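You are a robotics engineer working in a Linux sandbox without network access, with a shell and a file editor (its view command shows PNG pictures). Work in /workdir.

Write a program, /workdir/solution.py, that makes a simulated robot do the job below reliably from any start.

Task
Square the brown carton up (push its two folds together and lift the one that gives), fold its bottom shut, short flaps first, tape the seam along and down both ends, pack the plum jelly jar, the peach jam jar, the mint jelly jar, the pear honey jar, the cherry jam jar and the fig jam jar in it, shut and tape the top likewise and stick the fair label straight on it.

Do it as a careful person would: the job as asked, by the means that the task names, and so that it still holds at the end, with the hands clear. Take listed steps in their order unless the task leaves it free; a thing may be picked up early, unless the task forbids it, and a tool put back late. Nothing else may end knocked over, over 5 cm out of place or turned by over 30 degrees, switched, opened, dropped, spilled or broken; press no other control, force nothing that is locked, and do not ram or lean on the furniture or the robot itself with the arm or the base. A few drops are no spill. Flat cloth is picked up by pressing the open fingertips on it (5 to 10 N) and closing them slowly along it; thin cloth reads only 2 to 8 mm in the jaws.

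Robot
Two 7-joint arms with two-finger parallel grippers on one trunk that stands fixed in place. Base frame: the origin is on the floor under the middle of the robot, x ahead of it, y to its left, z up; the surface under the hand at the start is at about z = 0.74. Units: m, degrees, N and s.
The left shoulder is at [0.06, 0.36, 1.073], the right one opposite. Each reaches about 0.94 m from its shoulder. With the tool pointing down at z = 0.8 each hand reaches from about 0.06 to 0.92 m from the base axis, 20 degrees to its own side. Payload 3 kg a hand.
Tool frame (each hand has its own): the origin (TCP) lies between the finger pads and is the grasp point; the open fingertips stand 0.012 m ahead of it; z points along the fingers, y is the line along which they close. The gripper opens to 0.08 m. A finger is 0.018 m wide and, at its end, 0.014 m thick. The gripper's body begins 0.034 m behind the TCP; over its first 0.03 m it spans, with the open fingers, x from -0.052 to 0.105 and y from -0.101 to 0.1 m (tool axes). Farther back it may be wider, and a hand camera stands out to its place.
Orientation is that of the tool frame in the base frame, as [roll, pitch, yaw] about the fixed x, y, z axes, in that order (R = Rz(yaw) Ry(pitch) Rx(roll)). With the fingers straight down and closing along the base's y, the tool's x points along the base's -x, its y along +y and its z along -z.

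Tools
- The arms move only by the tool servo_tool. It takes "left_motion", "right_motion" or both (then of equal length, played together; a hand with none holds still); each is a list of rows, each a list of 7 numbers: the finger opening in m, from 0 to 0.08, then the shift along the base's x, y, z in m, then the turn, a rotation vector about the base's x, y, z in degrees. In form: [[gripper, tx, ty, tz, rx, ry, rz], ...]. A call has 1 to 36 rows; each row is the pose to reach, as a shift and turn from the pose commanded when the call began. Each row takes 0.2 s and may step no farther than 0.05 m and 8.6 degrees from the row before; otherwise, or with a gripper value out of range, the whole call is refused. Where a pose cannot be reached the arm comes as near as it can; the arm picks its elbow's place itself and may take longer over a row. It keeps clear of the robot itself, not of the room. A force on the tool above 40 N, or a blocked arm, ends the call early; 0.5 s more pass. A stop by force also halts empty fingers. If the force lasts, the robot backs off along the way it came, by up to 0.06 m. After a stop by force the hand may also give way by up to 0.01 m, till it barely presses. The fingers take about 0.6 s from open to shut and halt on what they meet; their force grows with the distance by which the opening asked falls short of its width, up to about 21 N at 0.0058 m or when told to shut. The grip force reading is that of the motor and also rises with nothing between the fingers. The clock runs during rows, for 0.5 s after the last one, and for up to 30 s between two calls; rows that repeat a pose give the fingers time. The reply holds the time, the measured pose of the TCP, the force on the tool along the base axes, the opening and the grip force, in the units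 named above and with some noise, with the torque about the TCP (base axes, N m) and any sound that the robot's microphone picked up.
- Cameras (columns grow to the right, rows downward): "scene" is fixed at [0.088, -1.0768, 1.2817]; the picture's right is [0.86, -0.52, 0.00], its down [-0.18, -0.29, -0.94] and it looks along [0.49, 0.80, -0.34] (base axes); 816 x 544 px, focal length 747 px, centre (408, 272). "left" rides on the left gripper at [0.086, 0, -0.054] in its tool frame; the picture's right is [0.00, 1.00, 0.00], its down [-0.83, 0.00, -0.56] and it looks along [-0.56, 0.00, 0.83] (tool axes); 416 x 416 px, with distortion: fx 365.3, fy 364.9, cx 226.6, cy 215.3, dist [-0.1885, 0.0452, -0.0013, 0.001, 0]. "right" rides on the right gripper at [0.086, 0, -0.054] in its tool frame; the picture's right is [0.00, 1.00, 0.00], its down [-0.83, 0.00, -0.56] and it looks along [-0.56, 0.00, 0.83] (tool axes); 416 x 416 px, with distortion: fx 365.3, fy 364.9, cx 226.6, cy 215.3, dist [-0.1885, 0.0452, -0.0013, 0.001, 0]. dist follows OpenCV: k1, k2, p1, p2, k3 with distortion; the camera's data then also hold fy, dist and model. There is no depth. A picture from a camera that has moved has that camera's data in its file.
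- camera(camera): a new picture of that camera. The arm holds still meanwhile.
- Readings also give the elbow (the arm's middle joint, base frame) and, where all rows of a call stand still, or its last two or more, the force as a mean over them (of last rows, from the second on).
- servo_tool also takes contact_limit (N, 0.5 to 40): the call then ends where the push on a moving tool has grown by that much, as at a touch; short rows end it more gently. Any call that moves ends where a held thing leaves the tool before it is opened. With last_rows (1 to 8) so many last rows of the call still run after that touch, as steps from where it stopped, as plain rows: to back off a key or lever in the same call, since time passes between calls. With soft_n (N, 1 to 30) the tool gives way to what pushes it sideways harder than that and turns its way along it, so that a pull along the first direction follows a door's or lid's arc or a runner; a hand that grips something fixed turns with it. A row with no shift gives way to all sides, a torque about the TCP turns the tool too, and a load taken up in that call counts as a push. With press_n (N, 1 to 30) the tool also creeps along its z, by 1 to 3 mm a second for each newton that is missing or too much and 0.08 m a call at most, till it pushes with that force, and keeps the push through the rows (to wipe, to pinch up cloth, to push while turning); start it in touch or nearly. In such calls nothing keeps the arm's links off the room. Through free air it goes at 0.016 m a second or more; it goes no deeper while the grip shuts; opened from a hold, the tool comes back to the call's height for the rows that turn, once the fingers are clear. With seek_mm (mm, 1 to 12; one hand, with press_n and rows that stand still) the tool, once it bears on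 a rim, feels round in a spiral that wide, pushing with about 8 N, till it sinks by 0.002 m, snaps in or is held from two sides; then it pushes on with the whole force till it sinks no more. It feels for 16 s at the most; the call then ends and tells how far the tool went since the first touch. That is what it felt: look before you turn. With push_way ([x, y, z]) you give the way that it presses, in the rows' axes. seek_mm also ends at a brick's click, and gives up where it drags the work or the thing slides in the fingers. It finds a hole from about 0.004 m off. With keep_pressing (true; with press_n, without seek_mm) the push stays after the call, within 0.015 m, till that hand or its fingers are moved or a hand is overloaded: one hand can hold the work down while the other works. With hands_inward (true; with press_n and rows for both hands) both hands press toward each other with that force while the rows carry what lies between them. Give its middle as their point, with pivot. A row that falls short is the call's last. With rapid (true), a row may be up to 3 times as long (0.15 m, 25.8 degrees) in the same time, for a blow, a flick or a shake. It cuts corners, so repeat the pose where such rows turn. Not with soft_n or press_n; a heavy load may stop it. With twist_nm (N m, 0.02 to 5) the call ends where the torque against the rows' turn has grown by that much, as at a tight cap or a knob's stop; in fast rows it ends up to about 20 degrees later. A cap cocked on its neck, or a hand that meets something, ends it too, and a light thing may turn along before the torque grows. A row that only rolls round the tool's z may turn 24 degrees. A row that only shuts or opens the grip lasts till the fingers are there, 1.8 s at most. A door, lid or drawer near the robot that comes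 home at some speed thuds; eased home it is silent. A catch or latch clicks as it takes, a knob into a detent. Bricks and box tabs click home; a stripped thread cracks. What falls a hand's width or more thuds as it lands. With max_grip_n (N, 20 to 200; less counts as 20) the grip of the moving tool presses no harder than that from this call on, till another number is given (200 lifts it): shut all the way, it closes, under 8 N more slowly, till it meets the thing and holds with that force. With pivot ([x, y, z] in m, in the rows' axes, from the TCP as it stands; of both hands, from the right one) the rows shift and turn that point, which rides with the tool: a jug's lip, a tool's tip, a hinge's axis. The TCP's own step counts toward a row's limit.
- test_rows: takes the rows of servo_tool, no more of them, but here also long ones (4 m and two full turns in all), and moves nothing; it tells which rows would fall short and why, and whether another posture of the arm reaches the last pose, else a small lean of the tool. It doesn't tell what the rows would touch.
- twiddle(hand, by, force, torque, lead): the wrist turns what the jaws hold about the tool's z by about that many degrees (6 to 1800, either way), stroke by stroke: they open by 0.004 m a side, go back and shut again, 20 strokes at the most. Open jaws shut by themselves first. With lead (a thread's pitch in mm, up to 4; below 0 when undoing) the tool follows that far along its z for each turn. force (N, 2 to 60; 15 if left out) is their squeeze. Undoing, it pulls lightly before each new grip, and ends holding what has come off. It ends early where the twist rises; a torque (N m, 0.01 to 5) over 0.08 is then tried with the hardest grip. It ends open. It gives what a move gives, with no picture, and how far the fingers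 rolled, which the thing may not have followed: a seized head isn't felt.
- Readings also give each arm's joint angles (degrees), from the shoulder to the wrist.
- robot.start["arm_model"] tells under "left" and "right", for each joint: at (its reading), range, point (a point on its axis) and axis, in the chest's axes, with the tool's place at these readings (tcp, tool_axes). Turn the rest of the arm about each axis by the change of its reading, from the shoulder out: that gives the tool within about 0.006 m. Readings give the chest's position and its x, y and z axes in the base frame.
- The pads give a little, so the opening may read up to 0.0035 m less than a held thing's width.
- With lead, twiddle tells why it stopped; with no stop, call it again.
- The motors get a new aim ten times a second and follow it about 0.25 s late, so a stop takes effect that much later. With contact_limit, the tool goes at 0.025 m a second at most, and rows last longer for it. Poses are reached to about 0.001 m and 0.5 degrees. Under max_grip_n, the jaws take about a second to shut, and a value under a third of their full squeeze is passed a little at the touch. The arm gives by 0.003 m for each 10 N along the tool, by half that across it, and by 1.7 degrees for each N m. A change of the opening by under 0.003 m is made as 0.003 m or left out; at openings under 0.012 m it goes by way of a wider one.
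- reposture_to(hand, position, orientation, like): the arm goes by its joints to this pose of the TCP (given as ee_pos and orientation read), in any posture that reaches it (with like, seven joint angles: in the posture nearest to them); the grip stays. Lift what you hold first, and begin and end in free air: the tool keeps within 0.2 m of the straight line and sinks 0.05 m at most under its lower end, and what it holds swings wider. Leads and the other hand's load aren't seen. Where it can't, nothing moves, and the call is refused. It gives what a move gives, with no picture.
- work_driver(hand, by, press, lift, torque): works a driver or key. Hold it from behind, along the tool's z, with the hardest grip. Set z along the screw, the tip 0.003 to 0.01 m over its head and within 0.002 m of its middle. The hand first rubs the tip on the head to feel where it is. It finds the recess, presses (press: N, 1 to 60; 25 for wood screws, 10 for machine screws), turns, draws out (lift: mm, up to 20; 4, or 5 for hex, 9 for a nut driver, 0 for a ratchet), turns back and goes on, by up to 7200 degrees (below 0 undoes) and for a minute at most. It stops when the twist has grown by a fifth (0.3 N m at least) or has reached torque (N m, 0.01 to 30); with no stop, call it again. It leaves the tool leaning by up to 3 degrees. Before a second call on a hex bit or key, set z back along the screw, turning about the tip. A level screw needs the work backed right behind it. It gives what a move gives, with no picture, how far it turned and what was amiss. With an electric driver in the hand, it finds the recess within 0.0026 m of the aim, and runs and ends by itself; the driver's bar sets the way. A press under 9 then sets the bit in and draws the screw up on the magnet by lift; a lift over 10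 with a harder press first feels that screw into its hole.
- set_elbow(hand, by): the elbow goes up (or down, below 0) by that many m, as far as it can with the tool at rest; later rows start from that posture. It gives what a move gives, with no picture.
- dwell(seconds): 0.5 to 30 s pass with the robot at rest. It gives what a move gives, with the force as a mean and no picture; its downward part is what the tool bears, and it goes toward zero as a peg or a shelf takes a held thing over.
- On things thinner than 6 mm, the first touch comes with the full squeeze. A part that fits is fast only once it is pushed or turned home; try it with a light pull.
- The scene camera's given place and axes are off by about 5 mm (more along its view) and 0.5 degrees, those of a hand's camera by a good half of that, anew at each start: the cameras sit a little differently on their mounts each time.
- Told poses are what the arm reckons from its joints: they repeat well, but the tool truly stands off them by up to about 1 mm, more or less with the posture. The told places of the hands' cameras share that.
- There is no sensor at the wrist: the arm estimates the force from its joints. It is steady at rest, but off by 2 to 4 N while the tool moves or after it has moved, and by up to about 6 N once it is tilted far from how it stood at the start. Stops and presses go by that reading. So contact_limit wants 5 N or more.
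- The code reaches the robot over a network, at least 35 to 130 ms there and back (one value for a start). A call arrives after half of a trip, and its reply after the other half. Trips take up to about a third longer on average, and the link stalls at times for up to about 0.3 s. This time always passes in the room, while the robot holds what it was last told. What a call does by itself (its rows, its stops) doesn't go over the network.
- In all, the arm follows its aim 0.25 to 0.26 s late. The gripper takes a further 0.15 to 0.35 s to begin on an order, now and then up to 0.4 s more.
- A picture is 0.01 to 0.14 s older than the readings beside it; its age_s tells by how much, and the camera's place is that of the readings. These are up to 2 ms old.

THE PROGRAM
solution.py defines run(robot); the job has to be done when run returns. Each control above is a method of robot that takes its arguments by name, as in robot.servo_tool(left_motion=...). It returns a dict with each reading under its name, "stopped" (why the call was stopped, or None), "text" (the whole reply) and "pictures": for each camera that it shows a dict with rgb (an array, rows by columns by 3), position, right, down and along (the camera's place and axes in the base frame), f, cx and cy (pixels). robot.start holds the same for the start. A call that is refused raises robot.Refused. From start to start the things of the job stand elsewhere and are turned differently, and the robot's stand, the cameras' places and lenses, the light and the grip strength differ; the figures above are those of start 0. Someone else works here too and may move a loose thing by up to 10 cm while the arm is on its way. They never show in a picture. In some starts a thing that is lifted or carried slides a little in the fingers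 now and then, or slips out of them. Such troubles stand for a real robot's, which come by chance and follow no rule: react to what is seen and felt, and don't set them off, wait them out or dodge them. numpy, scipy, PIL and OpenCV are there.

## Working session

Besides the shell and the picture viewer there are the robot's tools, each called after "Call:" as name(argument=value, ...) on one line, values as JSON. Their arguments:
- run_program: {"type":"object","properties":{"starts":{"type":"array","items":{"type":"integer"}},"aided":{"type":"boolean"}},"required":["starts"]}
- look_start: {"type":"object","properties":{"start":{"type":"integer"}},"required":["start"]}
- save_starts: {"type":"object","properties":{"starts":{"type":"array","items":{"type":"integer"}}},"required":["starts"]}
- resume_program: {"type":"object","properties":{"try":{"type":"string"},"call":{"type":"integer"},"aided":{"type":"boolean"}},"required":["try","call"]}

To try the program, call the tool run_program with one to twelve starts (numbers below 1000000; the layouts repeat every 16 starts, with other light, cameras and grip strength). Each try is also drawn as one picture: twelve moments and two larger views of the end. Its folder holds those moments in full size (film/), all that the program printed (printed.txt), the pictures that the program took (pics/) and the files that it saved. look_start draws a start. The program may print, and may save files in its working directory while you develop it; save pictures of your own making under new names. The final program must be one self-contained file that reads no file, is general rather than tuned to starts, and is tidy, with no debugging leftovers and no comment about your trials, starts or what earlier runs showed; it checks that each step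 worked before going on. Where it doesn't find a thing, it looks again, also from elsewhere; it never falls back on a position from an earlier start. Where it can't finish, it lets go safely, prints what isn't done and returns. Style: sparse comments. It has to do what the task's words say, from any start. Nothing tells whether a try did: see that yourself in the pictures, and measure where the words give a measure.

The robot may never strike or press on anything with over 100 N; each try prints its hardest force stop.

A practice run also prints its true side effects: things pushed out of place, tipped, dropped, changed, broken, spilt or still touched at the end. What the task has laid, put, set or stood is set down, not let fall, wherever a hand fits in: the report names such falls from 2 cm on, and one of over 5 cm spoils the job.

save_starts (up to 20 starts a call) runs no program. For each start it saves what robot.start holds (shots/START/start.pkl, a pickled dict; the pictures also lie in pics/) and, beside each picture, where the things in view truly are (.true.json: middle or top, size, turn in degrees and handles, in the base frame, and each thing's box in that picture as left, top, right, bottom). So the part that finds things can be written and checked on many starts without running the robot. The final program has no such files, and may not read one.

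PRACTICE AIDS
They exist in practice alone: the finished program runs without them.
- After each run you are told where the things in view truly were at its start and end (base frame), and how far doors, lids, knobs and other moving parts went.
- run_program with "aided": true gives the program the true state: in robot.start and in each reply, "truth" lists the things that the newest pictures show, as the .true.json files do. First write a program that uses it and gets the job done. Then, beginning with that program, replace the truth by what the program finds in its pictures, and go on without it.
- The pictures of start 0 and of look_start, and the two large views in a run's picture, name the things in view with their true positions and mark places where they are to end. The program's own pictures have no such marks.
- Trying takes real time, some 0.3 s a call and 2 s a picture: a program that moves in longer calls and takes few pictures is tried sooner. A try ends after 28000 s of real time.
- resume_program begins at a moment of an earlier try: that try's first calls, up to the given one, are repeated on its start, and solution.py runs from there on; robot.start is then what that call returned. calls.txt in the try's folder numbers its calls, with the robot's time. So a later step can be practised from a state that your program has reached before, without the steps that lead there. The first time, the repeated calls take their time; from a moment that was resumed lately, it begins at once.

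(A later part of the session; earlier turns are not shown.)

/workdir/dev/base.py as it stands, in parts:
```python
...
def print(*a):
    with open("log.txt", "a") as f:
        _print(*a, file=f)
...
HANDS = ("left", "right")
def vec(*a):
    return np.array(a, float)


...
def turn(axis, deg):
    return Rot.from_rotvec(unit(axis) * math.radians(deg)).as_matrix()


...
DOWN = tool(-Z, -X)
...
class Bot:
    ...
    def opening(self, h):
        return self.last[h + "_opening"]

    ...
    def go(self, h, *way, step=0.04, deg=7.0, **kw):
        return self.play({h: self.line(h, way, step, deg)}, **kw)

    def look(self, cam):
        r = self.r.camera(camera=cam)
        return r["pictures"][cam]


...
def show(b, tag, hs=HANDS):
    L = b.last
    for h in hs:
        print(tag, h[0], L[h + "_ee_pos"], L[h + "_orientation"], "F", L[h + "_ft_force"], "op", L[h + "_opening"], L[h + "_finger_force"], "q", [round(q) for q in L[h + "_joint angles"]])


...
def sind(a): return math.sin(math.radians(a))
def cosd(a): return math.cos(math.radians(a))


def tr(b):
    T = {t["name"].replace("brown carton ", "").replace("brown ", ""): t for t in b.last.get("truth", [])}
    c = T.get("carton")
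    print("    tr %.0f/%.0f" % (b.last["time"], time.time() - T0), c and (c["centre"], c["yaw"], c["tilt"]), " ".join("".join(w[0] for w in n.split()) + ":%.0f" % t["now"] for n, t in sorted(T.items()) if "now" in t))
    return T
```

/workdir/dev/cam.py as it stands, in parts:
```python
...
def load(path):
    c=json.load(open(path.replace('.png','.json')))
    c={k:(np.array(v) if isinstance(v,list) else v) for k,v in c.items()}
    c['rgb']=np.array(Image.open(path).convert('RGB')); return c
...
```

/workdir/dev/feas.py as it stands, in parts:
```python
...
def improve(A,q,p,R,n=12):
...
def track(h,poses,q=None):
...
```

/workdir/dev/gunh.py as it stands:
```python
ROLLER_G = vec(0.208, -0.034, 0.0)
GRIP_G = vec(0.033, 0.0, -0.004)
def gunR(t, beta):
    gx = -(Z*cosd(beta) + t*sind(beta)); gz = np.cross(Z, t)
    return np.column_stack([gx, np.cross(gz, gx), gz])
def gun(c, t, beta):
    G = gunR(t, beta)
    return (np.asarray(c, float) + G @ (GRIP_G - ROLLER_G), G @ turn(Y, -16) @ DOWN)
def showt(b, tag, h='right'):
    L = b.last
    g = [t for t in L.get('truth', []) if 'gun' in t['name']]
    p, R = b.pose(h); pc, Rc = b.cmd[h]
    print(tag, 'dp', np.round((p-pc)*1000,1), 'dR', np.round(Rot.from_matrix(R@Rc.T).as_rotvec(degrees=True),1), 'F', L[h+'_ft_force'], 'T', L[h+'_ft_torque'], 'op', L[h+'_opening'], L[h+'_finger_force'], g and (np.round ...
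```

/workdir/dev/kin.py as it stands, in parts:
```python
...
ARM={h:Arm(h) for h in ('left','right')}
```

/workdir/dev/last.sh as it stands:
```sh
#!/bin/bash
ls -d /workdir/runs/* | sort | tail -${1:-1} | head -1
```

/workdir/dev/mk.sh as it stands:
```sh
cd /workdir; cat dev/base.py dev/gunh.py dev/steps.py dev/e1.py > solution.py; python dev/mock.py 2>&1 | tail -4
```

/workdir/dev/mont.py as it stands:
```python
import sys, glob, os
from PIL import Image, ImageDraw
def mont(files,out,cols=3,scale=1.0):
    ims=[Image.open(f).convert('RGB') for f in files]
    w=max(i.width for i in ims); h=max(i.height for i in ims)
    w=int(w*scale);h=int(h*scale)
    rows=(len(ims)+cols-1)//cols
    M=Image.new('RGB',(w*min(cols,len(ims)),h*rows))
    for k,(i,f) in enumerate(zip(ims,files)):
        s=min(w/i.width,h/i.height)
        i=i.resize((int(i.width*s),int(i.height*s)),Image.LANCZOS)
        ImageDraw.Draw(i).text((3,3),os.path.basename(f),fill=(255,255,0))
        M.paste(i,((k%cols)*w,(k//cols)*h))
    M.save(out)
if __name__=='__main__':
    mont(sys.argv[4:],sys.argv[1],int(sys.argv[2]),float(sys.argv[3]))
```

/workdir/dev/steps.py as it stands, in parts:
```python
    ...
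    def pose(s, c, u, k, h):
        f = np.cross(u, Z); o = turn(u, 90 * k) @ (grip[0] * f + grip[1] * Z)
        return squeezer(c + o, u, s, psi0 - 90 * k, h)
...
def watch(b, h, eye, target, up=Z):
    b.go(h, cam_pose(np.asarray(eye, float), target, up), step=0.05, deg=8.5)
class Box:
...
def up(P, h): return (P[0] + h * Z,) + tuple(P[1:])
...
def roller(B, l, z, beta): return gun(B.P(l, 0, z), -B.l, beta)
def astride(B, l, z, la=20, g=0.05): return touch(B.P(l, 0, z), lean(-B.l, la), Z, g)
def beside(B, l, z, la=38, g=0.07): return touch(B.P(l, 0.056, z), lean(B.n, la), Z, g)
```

```bash
cd /workdir; cat > /tmp/f2.py <<'EOF'
exec(open('/workdir/dev/feas.py').read()); exec(open('/workdir/dev/steps.py').read())
from multiprocessing import Pool
pr=__builtins__.print
END=0.1088; r=0.012
def gun2(c,t,beta,flip):
    G=gunR(t,beta); return (c+G@(GRIP_G-ROLLER_G), G@turn(Y,-16)@DOWN@turn(Z,180*flip))
def job(a):
    h,flip,x,y,yaw=a
    B=Box((x,y),yaw,0.838); A=ARM[h]
    def ro(l,z,be): return gun2(B.P(l,0,z),-B.l,be,flip)
    P=[ro(END+r,-0.04,-54),ro(END,0.014,-20),ro(0,0.014,0),ro(-END,0.014,40),ro(-END-r,-0.04,78)]
    best=((-999,),None,None)
    seen=[]
    for m,q in A.best(*P[0],n=8):
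        q=improve(A,q,*P[0],30)
        if any(np.abs(q-s).max()<25 for s in seen): continue
        seen.append(q)
        w,qs=track(h,P,q)
        if w[0]>best[0][0]: best=(w,qs[0],qs[-1])
    return a,best
jobs=[(h,f,x,y,yaw) for h in HANDS for f in (0,1) for yaw in (-30,-50,-70,-90,-110,-130,-150) for x in (0.66,0.76) for y in ((-0.3,-0.1,0.1) if h=='right' else (-0.1,0.1,0.3))]
with Pool(2) as p:
    for a,b in p.map(job,jobs):
        if b[0][0]>-15: pr(a,*b)
EOF
time python /tmp/f2.py
```

```text
('left', 0, 0.66, 0.3, -90) (2, 6, 0) [ 86.  89. -57.  79. 130. -31.  85.] [-82.  54.  53. 118. 111.  42.  80.]
('left', 0, 0.66, 0.1, -110) (3, 6, 0) [ 97.  90. -57.  70. 126. -30.  85.] [-54.  58.  50. 107. 108.  40.  86.]
('left', 0, 0.66, -0.1, -130) (2, 6, 0) [ 94.  92. -50.  50. 114. -31.  82.] [-17.  68.  41.  76.  95.  38. 107.]
('left', 1, 0.66, 0.3, -90) (5, 6, 4) [  14.   43.   29.  111. -129.   76.   90.] [-90.  93.  56. 107. -90. -28.  66.]
('left', 1, 0.76, 0.3, -90) (2, 6, 4) [  25.   50.   11.   91. -125.   61.   87.] [-69.  94.  56.  78. -99. -31.  89.]
('left', 1, 0.66, 0.1, -110) (3, 6, 4) [  36.   45.   22.  104. -130.   69.   89.] [ -59.   94.   57.   87. -104.  -30.   87.]
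('left', 1, 0.66, -0.1, -130) (2, 6, 0) [ 94.  92. -50.  50. 114. -31. -98.] [ -2.  60.  16.  77. 113.  51. -69.]
('left', 1, 0.76, -0.1, -130) (-11, 2, 4) [  56.   60.   -0.   70. -132.   40.   90.] [ -5.  99.  75.  28.  26.  33. -34.]
('right', 0, 0.66, -0.3, -50) (-5, 5, 3) [-23.  63.  -0.  66.  91.  74. 107.] [ -56.   79.   60.  152.  155.   73. -145.]
('right', 0, 0.66, 0.1, -50) (-11, 2, 4) [ -9.  60.  30.  78. 105.  36.  87.] [ 95.  99. -59.  45. 123. -33.  59.]
('right', 0, 0.66, -0.1, -70) (-8, 2, 4) [-47.  49.  44. 108. 117.  38.  64.] [ 97.  99. -65.  63. 141. -33.  55.]
('right', 0, 0.66, -0.3, -90) (-7, 2, 4) [-77.  47.  49. 119. 119.  39.  58.] [ 86.  99. -66.  72. 147. -33.  53.]
('right', 0, 0.66, -0.3, -130) (-14, 2, 4) [  71.   47.  -66.  160. -154.   60.   94.] [  48.   99.  -73.   28.  -12.   73. -153.]
('right', 1, 0.66, 0.1, -50) (-11, 2, 4) [ -0.  57.  17.  78. 113.  43. -91.] [  95.   99.  -59.   45.  123.  -33. -121.]
('right', 1, 0.66, -0.1, -70) (-8, 2, 4) [ -45.   47.   40.  108.  118.   40. -114.] [  97.   99.  -65.   63.  141.  -33. -125.]
('right', 1, 0.66, -0.3, -90) (-7, 2, 4) [ -73.   43.   45.  120.  121.   43. -120.] [  86.   99.  -66.   72.  147.  -33. -127.]
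real	0m44.691s
user	0m55.131s
sys	0m0.130s
```

```bash
cd /workdir; tail -2 runs/036_start0/calls.txt; cat > dev/e1.py <<'EOF'
def run(robot):
    b = Bot(robot); b.grip['right']=0
    B = Box((0.662,-0.0785), -16.2, 0.905); TOP=0.0018; END=0.1088; r=0.012
    p,R=b.pose('right')
    b.go('right',(p+0.06*B.l,),(p+0.05*B.l+0.1*Z,),(p+vec(-0.1,-0.3,0.1),),step=0.02); showt(b,'away')
    b.go('left',up(astride(B,-0.065,TOP),0.05),up(astride(B,-0.065,TOP),0.15),step=0.02)
    b.go('left',(vec(0.7,0.05,1.05),turn(Z,-60)@DOWN),(vec(0.76,-0.05,1.0),turn(Z,-130)@DOWN),(vec(0.82,-0.1,0.98),turn(Z,-180)@DOWN)); show(b,'far',['left']); b.look('left')
EOF
sh dev/mk.sh
```

```text
181 295.1 s camera
182 296.3 s dwell
mock ok: calls 3 time 17
```

Call:
resume_program(try="036_start0", call=182)

```text
start 0: the program ran to its end; ended at 309 s after 4 calls; force stops 0; side effects: fair gun is still touched; picture: runs/037_start0/film.png
truly, at the start (base frame, m): brown carton middle [0.719, 0.002, 0.742], turned -93.0 degrees; plum jelly jar middle [0.672, 0.185, 0.772], turned -42.0 degrees; brown carton inside top [0.679, 0.004, 0.816], turned -93.0 degrees; peach jam jar middle [0.768, 0.168, 0.772], turned -33.0 degrees; mint jelly jar middle [0.875, 0.124, 0.772], turned -79.0 degrees; pear honey jar middle [0.666, -0.368, 0.772], turned -82.0 degrees; cherry jam jar middle [0.765, -0.307, 0.772], turned -82.0 degrees; fig jam jar middle [0.758, -0.384, 0.772], turned -98.0 degrees; fair label middle [0.89, 0.277, 0.815], turned -66.0 degrees; brown carton right bottom flap middle [0.632, -0.171, 0.744], turned to -0.0 degrees (shut 90.0, open 0.0); brown carton back bottom flap middle [0.63, -0.139, 0.751], turned to 0.0 degrees (shut 90.0, open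 0.0); brown carton left bottom flap middle [0.642, 0.039, 0.748], turned to 0.0 degrees (shut 90.0, open 0.0); brown carton right wall middle [0.711, -0.175, 0.744], turned to 2.0 degrees (shut 90.0, open 0.0); brown carton left wall middle [0.72, 0.035, 0.748], turned to 2.0 degrees (shut 90.0, open 0.0); brown carton back wall middle [0.712, -0.142, 0.751], turned to 178.0 degrees (shut 90.0, open 0.0); label feeder middle [0.92, 0.29, 0.777], turned -66.0 degrees
truly, at the end (base frame, m): brown carton middle [0.641, -0.15, 0.859], turned -16.0 degrees; plum jelly jar middle [0.76, 0.519, 0.772], turned -42.0 degrees; peach jam jar middle [0.681, 0.52, 0.772], turned -33.0 degrees; mint jelly jar middle [0.601, 0.52, 0.772], turned -79.0 degrees; pear honey jar middle [0.746, -0.72, 0.772], turned -82.0 degrees; cherry jam jar middle [0.596, -0.72, 0.772], turned -83.0 degrees; fig jam jar middle [0.67, -0.72, 0.772], turned -158.0 degrees; red tape gun middle [0.645, -0.405, 1.142], turned -19.0 degrees; brown carton back bottom flap middle [0.675, -0.036, 0.927], turned to 53.0 degrees (shut 90.0, open 0.0); brown carton right bottom flap middle [0.729, -0.097, 0.899], turned to 92.3 degrees (shut 90.0, open 0.0); brown carton front bottom flap middle [0.649, -0.121, 0.927], turned to 53.1 degrees (shut 90.0, open 0.0); brown carton back wall middle [0.683, -0.007, 0.859], turned to 90.8 degrees (shut 90.0, open 0.0); brown carton right wall middle [0.765, -0.108, 0.859], turned to 89.2 degrees (shut 90.0, open 0.0); brown carton left bottom flap middle [0.594, -0.06, 0.899], turned to 93.3 degrees (shut 90.0, open 0.0); brown carton right top flap middle [0.765, -0.108, 0.78], turned to -0.2 degrees (shut 90.0, open 0.0); brown carton back top flap middle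 [0.683, -0.008, 0.776], turned to 0.6 degrees (shut 90.0, open 0.0)
truly, parts that move: brown carton right bottom flap turns from 90 (shut) to 0 (open) degrees: -0 at the start, -0 to 92.3 on the way, 92.3 at the end; brown carton back bottom flap turns from 90 (shut) to 0 (open) degrees: 0 at the start, 0 to 88.2 on the way, 53 at the end; brown carton left bottom flap turns from 90 (shut) to 0 (open) degrees: 0 at the start, 0 to 93.3 on the way, 93.3 at the end; brown carton right wall turns from 90 (shut) to 0 (open) degrees: 2 at the start, 2 to 89.2 on the way, 89.2 at the end; brown carton left wall turns from 90 (shut) to 0 (open) degrees: 2 at the start, 2 to 89.3 on the way, 89.2 at the end; brown carton back wall turns from 90 (shut) to 0 (open) degrees: 178 at the start, 90.7 to 178 on the way, 90.8 at the end; brown carton front bottom flap turns from 90 (shut) to 0 (open) degrees: 87.7 at the start, 53.1 to 88.3 on the way, 53.1 at the end; brown carton right top flap turns from 90 (shut) to 0 (open) degrees: -0.2 at the start, -0.2 to -0.2 on the way, -0.2 at the end
```

```bash
cd /workdir; D=$(sh dev/last.sh); cat $D/log.txt;  python dev/mont.py v/a.png 2 1.6 $(ls $D/pics/*left.png | tail -1)
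```

```text
   TEXT heard: snap
away dp [-1.7  1.6 -0.2] dR [0.4 1.6 0.2] F [0.5, -1.2, -3.9] T [0.17, 0.05, -0.03] op 0.0221 21.3 []
   TEXT left hand out of reach, approached as far as the arm can: row 17 (row 17: the arm is stretched; short by 0.01 m and 5.0 degrees)
far l [0.7498, -0.0331, 1.0028] [179.9, 0.0, 61.3] F [0.3, 0.4, 1.3] op 0.0498 0.1 q [24, 67, 24, 23, -22, 91, -85]
```

View /workdir/v/a.png

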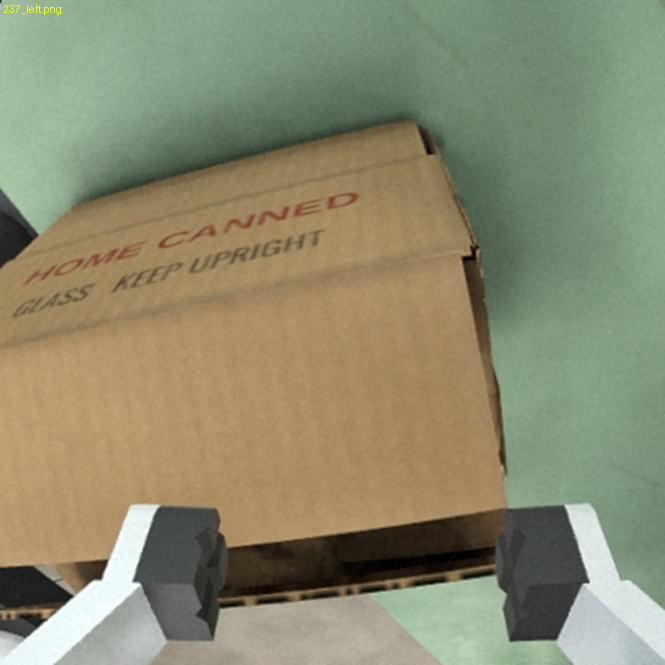

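```bash
cd /workdir; for i in 0 1 2 3 4 5 6 7 8 9; do ls runs/014_start$i | tr '\n' ' '; cat runs/014_start$i/log.txt runs/014_start$i/printed.txt 2>/dev/null | head -5; done; python - <<'EOF'
import pickle,re
for i in range(16):
    S=pickle.load(open(f'shots/{i}/start.pkl','rb')); print(i, re.findall(r'up to about \d+ N',S.get('text','')), [k for k in S if k not in ('pictures',)] if i==0 else '')
EOF
```

```text
calls.txt film film.png log.txt pics printed.txt solution.py truth.json s1 l [0.5997, 0.1689, 1.1602] [180.0, 0.0, 180.0] F [-1.4, 2.3, 1.3] op 0.08 0.1 q [12, 2, 8, 103, 0, 75, 20]
s1 r [0.5998, -0.2203, 1.1606] [180.0, 0.0, 180.0] F [-0.4, -0.6, 0.3] op 0.08 0.0 q [6, -1, 9, 106, 0, 74, 14]
s2 l [0.5996, 0.4196, 1.1599] [180.0, 0.0, 180.0] F [-0.3, 1.2, 1.3] op 0.08 0.1 q [-1, -4, -5, 110, 0, 74, -6]
s2 r [0.6002, -0.5502, 1.1598] [179.8, 0.0, -179.9] F [0.4, 0.9, -1.6] op 0.08 0.1 q [-11, 2, -9, 103, 0, 75, -20]
calls.txt film film.png log.txt pics printed.txt solution.py truth.json s1 l [0.6, 0.17, 1.1598] [-180.0, 0.0, -180.0] F [-0.3, -0.2, 1.3] op 0.08 0.2 q [10, 2, 10, 103, 0, 75, 20]
s1 r [0.5999, -0.2194, 1.1602] [-179.9, 0.0, 180.0] F [0.0, -1.9, -0.2] op 0.08 0.2 q [9, -1, 6, 106, 0, 74, 15]
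s2 l [0.5999, 0.4198, 1.1598] [-180.0, 0.0, -180.0] F [-0.3, -0.8, 1.5] op 0.08 0.1 q [-3, -4, -4, 110, 0, 74, -6]
s2 r [0.5995, -0.551, 1.1603] [179.9, 0.0, 180.0] F [0.4, 0.8, -1.6] op 0.08 0.0 q [-8, 2, -12, 103, 0, 75, -20]
calls.txt film film.png log.txt pics printed.txt solution.py truth.json s1 l [0.5995, 0.1697, 1.1602] [-180.0, -0.1, 180.0] F [-2.5, -1.0, 0.9] op 0.0799 0.1 q [12, 2, 8, 103, 0, 75, 20]
s1 r [0.6001, -0.2193, 1.1602] [180.0, 0.0, 180.0] F [1.2, -0.2, -0.2] op 0.0799 0.1 q [8, -1, 7, 106, 0, 74, 15]
s2 l [0.5998, 0.4205, 1.1598] [-179.9, 0.0, 179.9] F [-1.1, -0.2, 1.1] op 0.0799 0.0 q [-1, -4, -6, 110, 0, 74, -6]
s2 r [0.5997, -0.5497, 1.1599] [179.9, 0.0, 180.0] F [1.1, 1.6, 0.1] op 0.0799 0.1 q [-8, 2, -11, 103, 0, 75, -20]
calls.txt film film.png log.txt pics printed.txt solution.py truth.json s1 l [0.5997, 0.1709, 1.1608] [-180.0, -0.1, 179.9] F [0.4, 1.9, 1.1] op 0.0799 0.1 q [14, 2, 5, 103, 0, 75, 19]
s1 r [0.5999, -0.2197, 1.1603] [-180.0, -0.1, -179.9] F [0.0, 0.5, 1.3] op 0.0799 0.1 q [9, -1, 6, 106, 0, 75, 14]
s2 l [0.5998, 0.4201, 1.1597] [-180.0, 0.0, 179.9] F [1.6, 1.2, -1.0] op 0.0799 0.0 q [2, -4, -8, 109, 0, 74, -6]
s2 r [0.601, -0.5491, 1.1609] [-180.0, -0.1, -180.0] F [0.3, 0.1, 1.2] op 0.0799 0.2 q [-8, 2, -12, 103, 0, 75, -20]
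calls.txt film film.png log.txt pics printed.txt solution.py truth.json s1 l [0.6001, 0.1702, 1.1604] [180.0, 0.0, 179.9] F [-0.9, -0.3, -0.4] op 0.08 0.0 q [16, 2, 3, 103, 0, 75, 19]
s1 r [0.6, -0.2198, 1.1605] [-180.0, -0.1, 179.9] F [0.3, -0.3, 0.4] op 0.08 0.1 q [9, -1, 5, 106, 0, 75, 15]
s2 l [0.5997, 0.4205, 1.1607] [180.0, 0.0, 179.9] F [-0.4, -0.8, -0.6] op 0.08 0.0 q [3, -4, -10, 109, -1, 74, -6]
s2 r [0.5998, -0.5502, 1.1609] [179.8, -0.1, 179.9] F [0.5, -0.2, 0.6] op 0.08 0.1 q [-7, 2, -12, 103, 1, 75, -20]
calls.txt film film.png log.txt pics printed.txt solution.py truth.json s1 l [0.6001, 0.1699, 1.1603] [-180.0, 0.1, 180.0] F [0.2, 0.9, 1.4] op 0.0801 0.1 q [16, 2, 4, 103, 0, 75, 19]
s1 r [0.6007, -0.22, 1.1596] [-180.0, -0.1, -180.0] F [0.3, -0.3, 1.2] op 0.0801 0.0 q [8, -1, 6, 106, 0, 74, 14]
s2 l [0.5999, 0.4202, 1.1596] [-180.0, 0.1, 179.9] F [-0.2, 0.5, 0.0] op 0.0801 0.0 q [3, -4, -9, 110, 0, 74, -6]
s2 r [0.6004, -0.5496, 1.1604] [179.8, 0.1, -179.9] F [0.9, 0.9, 0.4] op 0.0801 0.1 q [-8, 2, -11, 103, 1, 75, -20]
calls.txt film film.png log.txt pics printed.txt solution.py truth.json s1 l [0.5997, 0.1701, 1.1604] [179.9, 0.1, 179.8] F [-1.3, 1.5, -2.0] op 0.0799 0.1 q [11, 2, 8, 103, 0, 75, 20]
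s1 r [0.6001, -0.2203, 1.1607] [-179.9, -0.2, 180.0] F [-1.1, 0.0, 1.3] op 0.0799 0.1 q [8, -1, 6, 106, 0, 75, 14]
s2 l [0.6, 0.4203, 1.1602] [-180.0, 0.0, 179.8] F [-0.2, 2.1, -0.4] op 0.0799 0.0 q [-1, -4, -5, 109, 0, 74, -6]
s2 r [0.5996, -0.5504, 1.16] [179.8, -0.1, -179.9] F [-1.8, 1.1, 0.2] op 0.0799 0.0 q [-8, 2, -11, 103, 0, 75, -20]
calls.txt film film.png log.txt pics printed.txt solution.py truth.json s1 l [0.5996, 0.1703, 1.16] [179.9, 0.0, 180.0] F [-1.8, 0.5, -3.3] op 0.08 0.0 q [10, 2, 9, 103, 0, 75, 20]
s1 r [0.5995, -0.2199, 1.1598] [-180.0, -0.1, 179.9] F [-0.7, -1.0, 0.9] op 0.08 0.0 q [8, -1, 6, 106, 0, 74, 14]
s2 l [0.6, 0.4204, 1.1597] [-179.9, -0.1, 179.9] F [-0.8, -0.5, -1.3] op 0.08 0.0 q [-2, -3, -4, 109, 0, 74, -6]
s2 r [0.6002, -0.5498, 1.161] [179.8, 0.0, -180.0] F [-0.9, -0.9, 1.7] op 0.08 0.0 q [-8, 2, -11, 103, 1, 75, -20]
calls.txt film film.png log.txt pics printed.txt solution.py truth.json s1 l [0.6002, 0.1702, 1.1597] [180.0, -0.1, 180.0] F [-1.8, 0.8, -0.5] op 0.08 0.1 q [11, 2, 8, 103, 0, 75, 20]
s1 r [0.6003, -0.2206, 1.1609] [-180.0, -0.1, 180.0] F [-1.0, 0.0, -0.6] op 0.08 0.1 q [12, -1, 2, 106, 0, 75, 14]
s2 l [0.5998, 0.4198, 1.1595] [180.0, 0.0, 180.0] F [0.3, -1.5, -0.5] op 0.08 0.0 q [-1, -4, -5, 110, 0, 74, -6]
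s2 r [0.6003, -0.5506, 1.1597] [179.8, 0.0, -179.9] F [0.7, 0.3, -0.8] op 0.08 0.1 q [-5, 2, -15, 103, 1, 75, -20]
calls.txt film film.png log.txt pics printed.txt solution.py truth.json s1 l [0.6002, 0.1706, 1.1602] [180.0, -0.2, 179.9] F [-1.8, -0.5, 0.6] op 0.0799 0.0 q [17, 2, 3, 103, 0, 75, 19]
s1 r [0.5999, -0.2194, 1.1605] [-180.0, 0.0, 179.9] F [-0.4, 0.8, 0.3] op 0.0799 0.1 q [8, -1, 7, 106, 0, 75, 15]
s2 l [0.6003, 0.4206, 1.1604] [-179.9, -0.1, 179.9] F [-0.7, -0.2, 0.7] op 0.0799 0.1 q [4, -3, -10, 109, 0, 74, -6]
s2 r [0.6002, -0.5496, 1.1596] [179.8, 0.0, 179.9] F [1.4, 1.2, 0.6] op 0.0799 0.1 q [-9, 2, -11, 103, 1, 75, -20]
0 [] ['stopped', 'text', 'time', 'left_ee_pos', 'left_orientation', 'left_ft_force', 'left_ft_torque', 'left_opening', 'left_finger_force', 'left_joint angles', 'left_elbow', 'right_ee_pos', 'right_orientation', 'right_ft_force', 'right_ft_torque', 'right_opening', 'right_finger_force', 'right_joint angles', 'right_elbow', 'chest position', 'chest axes', 'arm_model']
1 [] 
2 [] 
3 [] 
4 [] 
5 [] 
6 [] 
7 [] 
8 [] 
9 [] 
10 [] 
11 [] 
12 [] 
13 [] 
14 [] 
15 [] 
```

```bash
cd /workdir; cat > /tmp/f1.py <<'EOF'
exec(open('/workdir/dev/feas.py').read()); exec(open('/workdir/dev/steps.py').read())
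from multiprocessing import Pool
END=0.1088; r=0.012
def job(a):
    x,y,yaw,zh=a
    B=Box((x,y),yaw,zh)
    P=[roller(B,0.1,0.1,0),roller(B,END+r,-0.04,14),roller(B,END,0.014,5),roller(B,0,0.014,5),roller(B,-END,0.014,40),roller(B,-END-r,-0.04,76),roller(B,-END-r-0.01,-0.04,40)]
    w,qs=track('right',P,np.array([3,30,9,96,91,53,42.]))
    return a,w,qs[1],qs[5]
jobs=[(x,y,yaw,zh) for yaw in (10,0,-10,-20,-30) for x in (0.67,0.72,0.76) for y in (-0.2,-0.1) for zh in (0.838,0.905)]
with Pool(2) as p:
    for o in p.map(job,jobs): print_=__builtins__.print; print_(*o)
EOF
time python /tmp/f1.py
```

```text
(0.67, -0.2, 10, 0.838) (21, 4, 5) [-6. 51.  7. 72. 68. 85. 44.] [ 21.  24. -35. 153.  85. 100. -71.]
(0.67, -0.2, 10, 0.905) (16, 4, 5) [-7. 45.  9. 72. 68. 86. 49.] [ 11.   5. -27. 158.  80.  91. -60.]
(0.67, -0.1, 10, 0.838) (19, 4, 5) [ 5. 52.  5. 70. 74. 79. 46.] [-41.  25.  41. 155.  91.  70. -71.]
(0.67, -0.1, 10, 0.905) (14, 4, 5) [ 3. 46.  6. 70. 73. 79. 51.] [-73.  14.  76. 160.  92.  71. -61.]
(0.72, -0.2, 10, 0.838) (-18, 4, 0) [-10.  66.  21.  48.  55.  84.  55.] [  2.  23. -15. 146.  84.  93. -66.]
(0.72, -0.2, 10, 0.905) (-25, 4, 0) [-14.  62.  28.  48.  50.  84.  60.] [ 29.  13. -43. 150.  85.  97. -58.]
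(0.72, -0.1, 10, 0.838) (-20, 4, 0) [-4. 69. 26. 45. 52. 76. 58.] [-29.  26.  31. 147.  92.  73. -67.]
(0.72, -0.1, 10, 0.905) (-28, 4, 0) [-7. 65. 33. 46. 47. 76. 64.] [-57.  17.  60. 152.  91.  70. -58.]
(0.76, -0.2, 10, 0.838) (-45, 4, 0) [-16.  88.  74.  28.   0.  80.  71.] [-10.  26.  -3. 140.  83.  89. -62.]
(0.76, -0.2, 10, 0.905) (-52, 4, 0) [-16.  84.  76.  28.   0.  82.  75.] [  4.  15. -17. 144.  84.  93. -55.]
(0.76, -0.1, 10, 0.838) (-48, 4, 0) [-8. 89. 74. 28.  0. 72. 73.] [-26.  28.  28. 141.  91.  73. -63.]
(0.76, -0.1, 10, 0.905) (-55, 4, 0) [-9. 84. 75. 28.  0. 74. 77.] [-42.  18.  45. 145.  91.  72. -56.]
(0.67, -0.2, 0, 0.838) (14, 4, 5) [-6. 44.  6. 83. 75. 76. 41.] [-61.  26.  50. 160.  91.  66. -75.]
(0.67, -0.2, 0, 0.905) (8, 4, 5) [-8. 39.  9. 83. 73. 77. 46.] [ 80. -12. -87. 166.  94.  72. -63.]
(0.67, -0.1, 0, 0.838) (15, 4, 5) [ 5. 45.  4. 81. 82. 70. 42.] [-17.  20.  30. 159. 116.  76. -77.]
(0.67, -0.1, 0, 0.905) (10, 4, 5) [ 1. 40.  9. 82. 77. 69. 48.] [  6.   0.  10. 164. 120.  78. -63.]
(0.72, -0.2, 0, 0.838) (15, 4, 0) [-7. 55.  9. 65. 71. 77. 48.] [-54.  28.  46. 153.  92.  66. -71.]
(0.72, -0.2, 0, 0.905) (-3, 4, 0) [-7. 50.  9. 65. 70. 78. 53.] [-68.  11.  62. 158.  96.  75. -61.]
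(0.72, -0.1, 0, 0.838) (13, 4, 0) [ 3. 56.  7. 63. 76. 71. 50.] [-53.  44.  61. 149. 104.  49. -81.]
(0.72, -0.1, 0, 0.905) (-4, 4, 0) [ 3. 51.  7. 64. 75. 72. 55.] [ -3.   6.  18. 156. 117.  76. -61.]
(0.76, -0.2, 0, 0.838) (-23, 4, 0) [-13.  72.  31.  41.  48.  75.  61.] [-44.  28.  39. 147.  93.  68. -67.]
(0.76, -0.2, 0, 0.905) (-30, 4, 0) [-16.  68.  37.  42.  42.  74.  66.] [-69.  21.  65. 151.  92.  65. -59.]
(0.76, -0.1, 0, 0.838) (-25, 4, 0) [-7. 76. 41. 38. 38. 66. 65.] [-46.  40.  55. 143. 104.  53. -75.]
(0.76, -0.1, 0, 0.905) (-32, 4, 0) [-8. 71. 42. 39. 38. 67. 70.] [-62.  39.  74. 147. 103.  45. -69.]
(0.67, -0.2, -10, 0.838) (10, 4, 5) [-6. 39.  6. 92. 83. 69. 38.] [-11.  16.  17. 164. 121.  82. -78.]
(0.67, -0.2, -10, 0.905) (10, 4, 5) [-8. 33.  8. 92. 80. 69. 44.] [ 91. -62. -95. 164. 113.  26. -93.]
(0.67, -0.1, -10, 0.838) (16, 4, 5) [ 1. 40.  9. 90. 87. 60. 38.] [-20.  24.  42. 158. 137.  72. -86.]
(0.67, -0.1, -10, 0.905) (11, 4, 5) [-1. 34. 11. 91. 84. 59. 45.] [  5.   1.  26. 163. 144.  73. -68.]
(0.72, -0.2, -10, 0.838) (18, 4, 5) [-6. 48.  6. 77. 80. 69. 44.] [-24.  21.  29. 156. 118.  75. -76.]
(0.72, -0.2, -10, 0.905) (12, 4, 5) [-7. 42.  8. 77. 77. 69. 50.] [  5.   2.   3. 162. 122.  77. -63.]
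(0.72, -0.1, -10, 0.838) (27, 4, 5) [ 3. 49.  6. 75. 84. 62. 45.] [-47.  51.  63. 147. 127.  47. -99.]
(0.72, -0.1, -10, 0.905) (18, 4, 5) [ 4. 43.  5. 76. 83. 62. 51.] [  5.   6.  21. 156. 139.  71. -66.]
(0.76, -0.2, -10, 0.838) (7, 4, 0) [-6. 57.  8. 61. 75. 69. 51.] [-59.  44.  60. 148. 108.  49. -82.]
(0.76, -0.2, -10, 0.905) (-7, 4, 0) [-7. 52. 10. 62. 73. 69. 56.] [ -1.   7.   8. 155. 120.  76. -61.]
(0.76, -0.1, -10, 0.838) (-1, 4, 0) [ 4. 58.  5. 59. 81. 63. 52.] [-44.  49.  60. 142. 124.  47. -93.]
(0.76, -0.1, -10, 0.905) (-7, 4, 0) [ 1. 53. 10. 60. 75. 62. 58.] [-36.  20.  58. 148. 132.  59. -73.]
(0.67, -0.2, -20, 0.838) (11, 4, 5) [-13.  35.  14.  99.  88.  58.  34.] [-22.  20.  39. 163. 142.  78. -86.]
(0.67, -0.2, -20, 0.905) (13, 4, 5) [-15.  29.  16. 100.  85.  57.  41.] [ 104.  -59.  -99.  161.  140.   39. -115.]
(0.67, -0.1, -20, 0.838) (17, 5, 5) [-6. 36. 18. 97. 93. 49. 33.] [ -44.   63.   64.  150.  147.   55. -123.]
(0.67, -0.1, -20, 0.905) (8, 5, 5) [-6. 30. 17. 98. 91. 49. 41.] [ -52.   56.   77.  154.  156.   50. -121.]
(0.72, -0.2, -20, 0.838) (19, 4, 5) [-7. 42.  8. 86. 87. 59. 40.] [-28.  25.  42. 155. 138.  71. -85.]
(0.72, -0.2, -20, 0.905) (14, 4, 5) [-9. 37. 10. 87. 84. 59. 46.] [ -7.   3.  28. 160. 145.  71. -68.]
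(0.72, -0.1, -20, 0.838) (19, 5, 5) [ 1. 43.  9. 84. 92. 52. 40.] [ -42.   60.   63.  143.  145.   51. -117.]
(0.72, -0.1, -20, 0.905) (6, 5, 5) [-0. 38. 11. 85. 88. 51. 47.] [-16.  14.  51. 150. 158.  63. -79.]
(0.76, -0.2, -20, 0.838) (29, 4, 5) [-6. 50.  8. 74. 84. 59. 46.] [ -54.   52.   62.  145.  130.   48. -100.]
(0.76, -0.2, -20, 0.905) (20, 4, 5) [-6. 44.  8. 74. 82. 60. 51.] [  0.   7.  19. 154. 142.  69. -67.]
(0.76, -0.1, -20, 0.838) (20, 5, 5) [ 2. 51.  8. 72. 88. 52. 46.] [ -38.   56.   61.  138.  144.   50. -109.]
(0.76, -0.1, -20, 0.905) (14, 5, 5) [ 3. 45.  8. 73. 85. 52. 52.] [ -43.   46.   71.  141.  150.   46. -104.]
(0.67, -0.2, -30, 0.838) (13, 5, 6) [-22.  32.  25. 106.  95.  46.  29.] [ -55.   67.   63.  154.  147.   57. -130.]
(0.67, -0.2, -30, 0.905) (6, 5, 5) [-22.  25.  25. 106.  93.  47.  37.] [ -64.   65.   76.  158.  158.   51. -132.]
(0.67, -0.1, -30, 0.838) (-4, 5, 6) [-15.  34.  29. 103. 103.  38.  25.] [ -39.   76.   64.  145.  157.   63. -139.]
(0.67, -0.1, -30, 0.905) (-45, 3, 5) [-13.  27.  26. 104. 100.  38.  34.] [-122.   -9.  164.  150.  164.   64.  -67.]
(0.72, -0.2, -30, 0.838) (16, 5, 5) [-12.  38.  14.  94.  94.  49.  35.] [ -52.   63.   64.  147.  148.   54. -123.]
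(0.72, -0.2, -30, 0.905) (7, 5, 5) [-14.  32.  16.  95.  90.  48.  42.] [ -58.   55.   76.  151.  157.   50. -120.]
(0.72, -0.1, -30, 0.838) (3, 5, 6) [ -5.  40.  18.  91. 100.  41.  33.] [ -38.   75.   65.  138.  157.   57. -136.]
(0.72, -0.1, -30, 0.905) (-35, 3, 5) [-4. 33. 17. 92. 96. 40. 41.] [-124.  -13.  164.  143.  164.   62.  -66.]
(0.76, -0.2, -30, 0.838) (16, 5, 5) [-6. 44.  8. 83. 93. 51. 41.] [ -47.   59.   62.  142.  148.   53. -116.]
(0.76, -0.2, -30, 0.905) (6, 5, 5) [-8. 38. 10. 84. 89. 50. 47.] [-36.  23.  61. 147. 158.  59. -87.]
(0.76, -0.1, -30, 0.838) (7, 5, 5) [ 0. 46. 12. 80. 97. 42. 40.] [ -35.   70.   64.  132.  157.   53. -129.]
(0.76, -0.1, -30, 0.905) (-1, 5, 5) [ 1. 40. 11. 81. 93. 42. 47.] [ -44.   81.   75.  134.  164.   46. -146.]
real	0m6.405s
user	0m7.737s
sys	0m0.178s
```

```bash
cd /workdir; cat >> dev/steps.py <<'EOF'
def put_gun(b, c=(0.729, -0.516), yaw=-7):
    G = turn(Z, yaw); p = vec(c[0], c[1], 0) - G @ vec(0.068 - 0.033, 0.015, 0); p[2] = 0.765
    R = G @ turn(Y, -16) @ DOWN
    b.go('right', (p + 0.25 * Z, R), (p + 0.03 * Z,), step=0.04, deg=7); showt(b, 'over')
    b.go('right', (p,), step=0.005); showt(b, 'down')
    b.go('right', (None, None, 0.036)); b.go('right', (p + 0.12 * Z,), step=0.02); showt(b, 'free')
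EOF
cat > dev/e1.py <<'EOF'
def run(robot):
    b = Bot(robot); b.grip['right']=0
    B = Box((0.662,-0.0785), -16.2, 0.905); TOP=0.0018; END=0.1088; r=0.012
    b.cmd['left']=astride(B,-0.065,TOP-0.003)[:2]
    be=14
    b.go('right',roller(B,END+r+0.005,-0.042,be),step=0.01,deg=3); showt(b,'near')
    b.go('right',roller(B,END+r-0.014,-0.042,be),step=0.005); showt(b,'in')
    b.go('right',roller(B,END+r-0.017,-0.006,be+2),step=0.005); showt(b,'up'); tr(b)
    b.go('right',roller(B,END+r-0.002,-0.004,be),roller(B,END+r-0.002,TOP+r+0.006,be),roller(B,END-0.001,TOP+r+0.006,5),step=0.005,deg=4); showt(b,'over')
    b.go('right',roller(B,END-0.001,TOP+r-0.003,5),step=0.003); showt(b,'press'); tr(b)
    b.go('right',roller(B,0.05,TOP+r-0.003,0),step=0.008); showt(b,'top'); tr(b)
    b.go('left',up(astride(B,-0.065,TOP),0.03),up(beside(B,0.0,TOP),0.03),beside(B,0.0,TOP+0.004)); b.go('left',beside(B,0.0,TOP-0.007),step=0.004); show(b,'hold',['left'])
    b.go('right',*[roller(B,l,TOP+r-0.003,be) for l,be in ((0.0,0),(-0.05,5),(-0.09,15),(-0.105,20))],step=0.008,deg=3); showt(b,'top')
    b.go('right',*[roller(B,-END-(r-0.004)*sind(a),TOP-0.002+(r-0.002)*cosd(a),be) for a,be in ((20,30),(45,50),(70,68),(90,76))],step=0.005,deg=4); showt(b,'corner'); show(b,'q',['right'])
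    b.go('right',roller(B,-END-r+0.008,-0.006,76),step=0.004); showt(b,'in')
    b.go('right',roller(B,-END-r+0.011,-0.045,76),step=0.004); showt(b,'down'); show(b,'q',['right']); tr(b)
    for be in (60,50,44,38):
        b.go('right',roller(B,-END-r+0.004,-0.045,be),deg=3); showt(b,'tilt%d'%be)
        if 'snap' in b.last['text']: break
    b.go('right',roller(B,-END-r-0.03,-0.045,be),step=0.01); showt(b,'off')
    b.go('right',roller(B,-END-r-0.03,0.05,30),(vec(0.5,-0.40,1.1),),step=0.03); showt(b,'away')
    b.go('left',up(beside(B,0.0,TOP),0.05),up(beside(B,0.0,TOP),0.15))
    watch(b,'left',B.P(-0.26,0.1,0.1),B.P(-END,0,-0.02)); b.look('left')
    b.go('left',(vec(0.55,0.25,1.1),DOWN))
    put_gun(b)
    b.go('right',(vec(0.7,-0.35,1.05),turn(Z,60)@DOWN,0.08),(vec(0.76,-0.2,1.02),turn(Z,120)@DOWN),(vec(0.81,-0.14,0.98),turn(Z,160)@DOWN)); show(b,'far',['right']); b.look('right')
EOF
sh dev/mk.sh
```

```text
mock ok: calls 28 time 80
```

Call:
resume_program(try="029_start0", call=159, aided=true)

```text
start 0: the program ran to its end; ended at 351 s after 29 calls; force stops 0; side effects: none; picture: runs/038_start0/film.png
truly, at the start (base frame, m): brown carton middle [0.719, 0.002, 0.742], turned -93.0 degrees; plum jelly jar middle [0.672, 0.185, 0.772], turned -42.0 degrees; brown carton inside top [0.679, 0.004, 0.816], turned -93.0 degrees; peach jam jar middle [0.768, 0.168, 0.772], turned -33.0 degrees; mint jelly jar middle [0.875, 0.124, 0.772], turned -79.0 degrees; pear honey jar middle [0.666, -0.368, 0.772], turned -82.0 degrees; cherry jam jar middle [0.765, -0.307, 0.772], turned -82.0 degrees; fig jam jar middle [0.758, -0.384, 0.772], turned -98.0 degrees; fair label middle [0.89, 0.277, 0.815], turned -66.0 degrees; brown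 carton right bottom flap middle [0.632, -0.171, 0.744], turned to -0.0 degrees (shut 90.0, open 0.0); brown carton back bottom flap middle [0.63, -0.139, 0.751], turned to 0.0 degrees (shut 90.0, open 0.0); brown carton left bottom flap middle [0.642, 0.039, 0.748], turned to 0.0 degrees (shut 90.0, open 0.0); brown carton right wall middle [0.711, -0.175, 0.744], turned to 2.0 degrees (shut 90.0, open 0.0); brown carton left wall middle [0.72, 0.035, 0.748], turned to 2.0 degrees (shut 90.0, open 0.0); brown carton back wall middle [0.712, -0.142, 0.751], turned to 178.0 degrees (shut 90.0, open 0.0); label feeder middle [0.92, 0.29, 0.777], turned -66.0 degrees
truly, at the end (base frame, m): plum jelly jar middle [0.76, 0.519, 0.772], turned -42.0 degrees; peach jam jar middle [0.681, 0.52, 0.772], turned -33.0 degrees; mint jelly jar middle [0.601, 0.52, 0.772], turned -79.0 degrees; pear honey jar middle [0.746, -0.72, 0.772], turned -82.0 degrees; cherry jam jar middle [0.596, -0.72, 0.772], turned -83.0 degrees; fig jam jar middle [0.67, -0.72, 0.772], turned -158.0 degrees; fair label middle [0.89, 0.277, 0.815], turned -66.0 degrees; leaflet middle [1.07, -0.03, 0.873], turned -87.0 degrees; red tape gun middle [0.737, -0.514, 0.769], turned -7.0 degrees
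truly, parts that move: brown carton right bottom flap turns from 90 (shut) to 0 (open) degrees: -0 at the start, -0 to 92.3 on the way, 92.3 at the end; brown carton back bottom flap turns from 90 (shut) to 0 (open) degrees: 0 at the start, 0 to 89.3 on the way, 89.3 at the end; brown carton left bottom flap turns from 90 (shut) to 0 (open) degrees: 0 at the start, 0 to 93.3 on the way, 93.3 at the end; brown carton right wall turns from 90 (shut) to 0 (open) degrees: 2 at the start, 2 to 2 on the way, 2 at the end; brown carton left wall turns from 90 (shut) to 0 (open) degrees: 2 at the start, 2 to 89.9 on the way, 89.9 at the end; brown carton back wall turns from 90 (shut) to 0 (open) degrees: 178 at the start, 90.1 to 178 on the way, 90.1 at the end; brown carton front bottom flap turns from 90 (shut) to 0 (open) degrees: 87.7 at the start, 87.7 to 89 on the way, 89 at the end
```

```bash
cd /workdir; D=$(sh dev/last.sh); cat $D/log.txt;  python dev/mont.py v/a.png 2 1.4 $(ls $D/pics/*left.png | tail -1) $(ls $D/pics/*right.png | tail -1)
```

```text
near dp [-0.2  0.1  1.5] dR [ 0.1 -0.2  0. ] F [0.8, -3.3, -4.2] T [0.15, -0.11, 0.05] op 0.0221 20.7 (array([-0.0359,  0.0175,  0.0049]), -17.0, 90)
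   TEXT heard: rip
in dp [ 1.9 -1.2  2.4] dR [-0.2 -1.6 -0.4] F [6.4, -4.8, -2.6] T [-0.03, -0.7, 0.03] op 0.0225 20.9 (array([-0.0354,  0.0179,  0.0053]), -17.0, 90)
   TEXT heard: rip, rip
up dp [ 1.2 -0.6  1. ] dR [-0.2 -1.3 -0. ] F [4.6, -3.8, -6.1] T [0.18, -0.66, -0.08] op 0.0227 20.7 (array([-0.0359,  0.0187,  0.0047]), -17.0, 90)
    tr 282/18 ([0.64, -0.15, 0.86], -16.0, 90) bbf:88 bw:91 fbf:88 lbf:93 lw:89 rbf:92
over dp [-0.6  0.9  1.4] dR [-0.2 -0.3 -0.2] F [-0.8, -2.4, -3.5] T [0.11, -0.08, -0.08] op 0.0221 20.9 (array([-0.0373,  0.0171,  0.0051]), -22.0, 89)
press dp [0.7 0.3 2.3] dR [-0.3 -1.  -0.3] F [3.2, -2.6, -0.4] T [-0.02, -0.32, 0.11] op 0.0221 21.1 (array([-0.0372,  0.0171,  0.0059]), -21.0, 90)
    tr 287/31 ([0.641, -0.15, 0.859], -16.0, 90) bbf:89 bw:91 fbf:89 lbf:93 lw:89 rbf:92
   TEXT heard: rip
top dp [ 1.6 -0.4  4.8] dR [-0.3 -2.1 -0.2] F [6.3, -3.5, 3.3] T [0.05, -1.02, 0.03] op 0.0281 21.1 (array([-0.0345,  0.0288,  0.0053]), -17.0, 89)
    tr 289/36 ([0.64, -0.15, 0.859], -16.0, 90) bbf:89 bw:90 fbf:89 lbf:93 lw:90 rbf:92
   TEXT heard: snap, thud, thud
hold l [0.6797, -0.018, 0.915] [180.0, 37.8, 73.8] F [0.1, 1.8, 0.2] op 0.0697 0.1 q [-21, 62, 61, 89, -18, 48, -76]
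top dp [-0.2  0.1  0.6] dR [-0.   0.1  0.2] F [2.3, -3.5, -3.2] T [0.27, 0.02, 0.17] op 0.0221 20.8 (array([-0.043 ,  0.017 ,  0.0058]), -19.0, 89)
corner dp [0.2 0.9 1.2] dR [-0.3 -0.1  0.1] F [0.6, -3.7, -1.8] T [-0.05, 0.19, 0.2] op 0.0221 20.6 (array([-0.0428,  0.0174,  0.0055]), -17.0, 89)
q r [0.396, 0.0039, 0.9813] [94.1, -13.2, 147.4] F [0.6, -3.7, -1.8] op 0.0221 20.6 q [11, -5, 32, 159, 162, 62, -66]
in dp [0.1 0.3 1. ] dR [ 0.1 -0.3  0.1] F [0.0, -3.2, -2.1] T [-0.12, 0.14, 0.08] op 0.0221 20.6 (array([-0.0432,  0.0174,  0.0054]), -17.0, 90)
down dp [-0.6  0.2  1.3] dR [ 0.1 -0.3  0.1] F [0.3, -2.0, -2.3] T [0.01, 0.16, 0.04] op 0.0221 20.7 (array([-0.0432,  0.0171,  0.0053]), -17.0, 90)
q r [0.4019, 0.0013, 0.9366] [93.7, -13.2, 147.5] F [0.3, -2.0, -2.3] op 0.0221 20.7 q [9, 6, 30, 158, 160, 69, -74]
    tr 314/89 ([0.449, -0.514, 0.002], 67.0, 0) 
tilt60 dp [-0.4  0.2  0.9] dR [-0.  -0.1  0.2] F [1.1, -2.6, -4.3] T [0.2, -0.03, 0.15] op 0.0221 21.0 (array([-0.0435,  0.0171,  0.006 ]), -17.0, 89)
tilt50 dp [-0.3  0.1  1.4] dR [-0.  -0.2 -0.1] F [0.3, -2.8, -4.4] T [0.21, 0.07, 0.11] op 0.0221 21.1 (array([-0.0431,  0.0165,  0.0058]), -18.0, 89)
tilt44 dp [-0.1  1.   1.3] dR [-0.1 -0.3  0.1] F [-1.3, -2.4, -4.2] T [0.12, 0.04, -0.09] op 0.0221 20.6 (array([-0.0434,  0.0176,  0.0058]), -18.0, 89)
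tilt38 dp [-0.   0.3  1.4] dR [ 0.1 -0.5 -0.4] F [0.0, -1.9, -3.3] T [0.01, 0.01, 0.09] op 0.0221 21.0 (array([-0.0434,  0.0172,  0.0055]), -18.0, 89)
off dp [ 0.1 -0.1  1.3] dR [ 0.2 -0.1  0.1] F [2.0, -2.8, -4.1] T [0.34, -0.03, 0.27] op 0.0221 21.2 (array([-0.0431,  0.0177,  0.0061]), -18.0, 89)
away dp [0.2 0.1 1.3] dR [-0.  -0.3  0.3] F [0.4, -2.0, -3.4] T [0.18, 0.01, 0.11] op 0.0221 20.9 (array([-0.0431,  0.0176,  0.0059]), -18.0, 89)
   TEXT left hand out of reach, approached as far as the arm can: row 15 (row 15: joint 2, 5 at its end (1 is at the shoulder); short by 0.011 m and 6.0 degrees)
   TEXT left hand out of reach, approached as far as the arm can: row 11 (row 11: joint 5, 6 at its end (1 is at the shoulder); short by 0.009 m and 5.0 degrees)
over dp [-0.1  0.2  1.4] dR [-0.2  0.2  0.1] F [0.0, 0.0, -4.5] T [0.1, 0.17, -0.19] op 0.0221 21.1 (array([-0.0428,  0.0176,  0.0062]), -7.0, 1)
down dp [-0.4  0.   1.2] dR [-0.1  0.1  0.2] F [0.0, 0.2, -3.6] T [0.09, 0.17, -0.04] op 0.0221 21.2 (array([-0.0432,  0.0169,  0.0063]), -7.0, 1)
free dp [-0.4  0.8  0.7] dR [-0.1  0.2  0.2] F [0.6, -0.3, -1.3] T [0.2, -0.09, -0.18] op 0.0359 0.0 (array([-0.0099,  0.0173,  0.124 ]), -7.0, 0)
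far r [0.8097, -0.1409, 0.9803] [180.0, -0.2, -19.7] F [-0.3, -0.5, -1.1] op 0.08 0.1 q [7, 53, 18, 52, -15, 76, -139]
```

View /workdir/v/a.png

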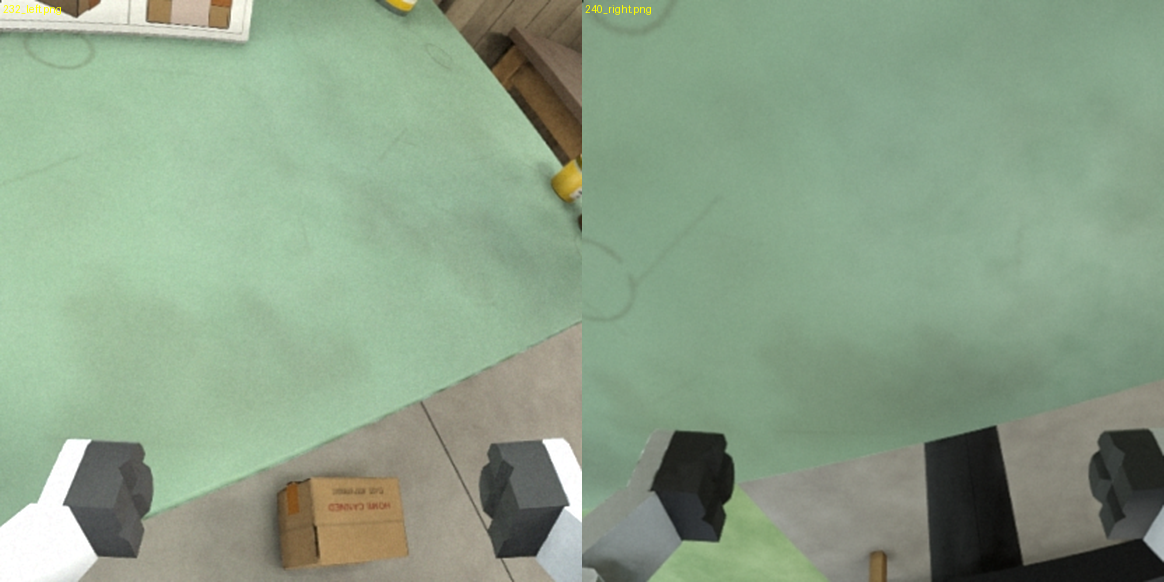

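```bash
cd /workdir
python - <<'EOF'
s=open('dev/e1.py').read()
s=s.replace("roller(B,END-0.001,TOP+r+0.006,5),step","roller(B,0.098,TOP+r+0.006,5),step").replace("roller(B,END-0.001,TOP+r-0.003,5)","roller(B,0.098,TOP+r-0.003,5)")
s=s.replace("    b.go('left',up(astride(B,-0.065,TOP),0.03)","    if b.opening('right')>0.024: return\n    b.go('left',up(astride(B,-0.065,TOP),0.03)")
s=s.replace("watch(b,'left',B.P(-0.26,0.1,0.1),B.P(-END,0,-0.02)); b.look('left')","b.go('left',(vec(0.49,0.0,1.0),DOWN)); b.look('left')")
open('dev/e1.py','w').write(s)
EOF
sh dev/mk.sh
```

```text
mock ok: calls 28 time 76
```

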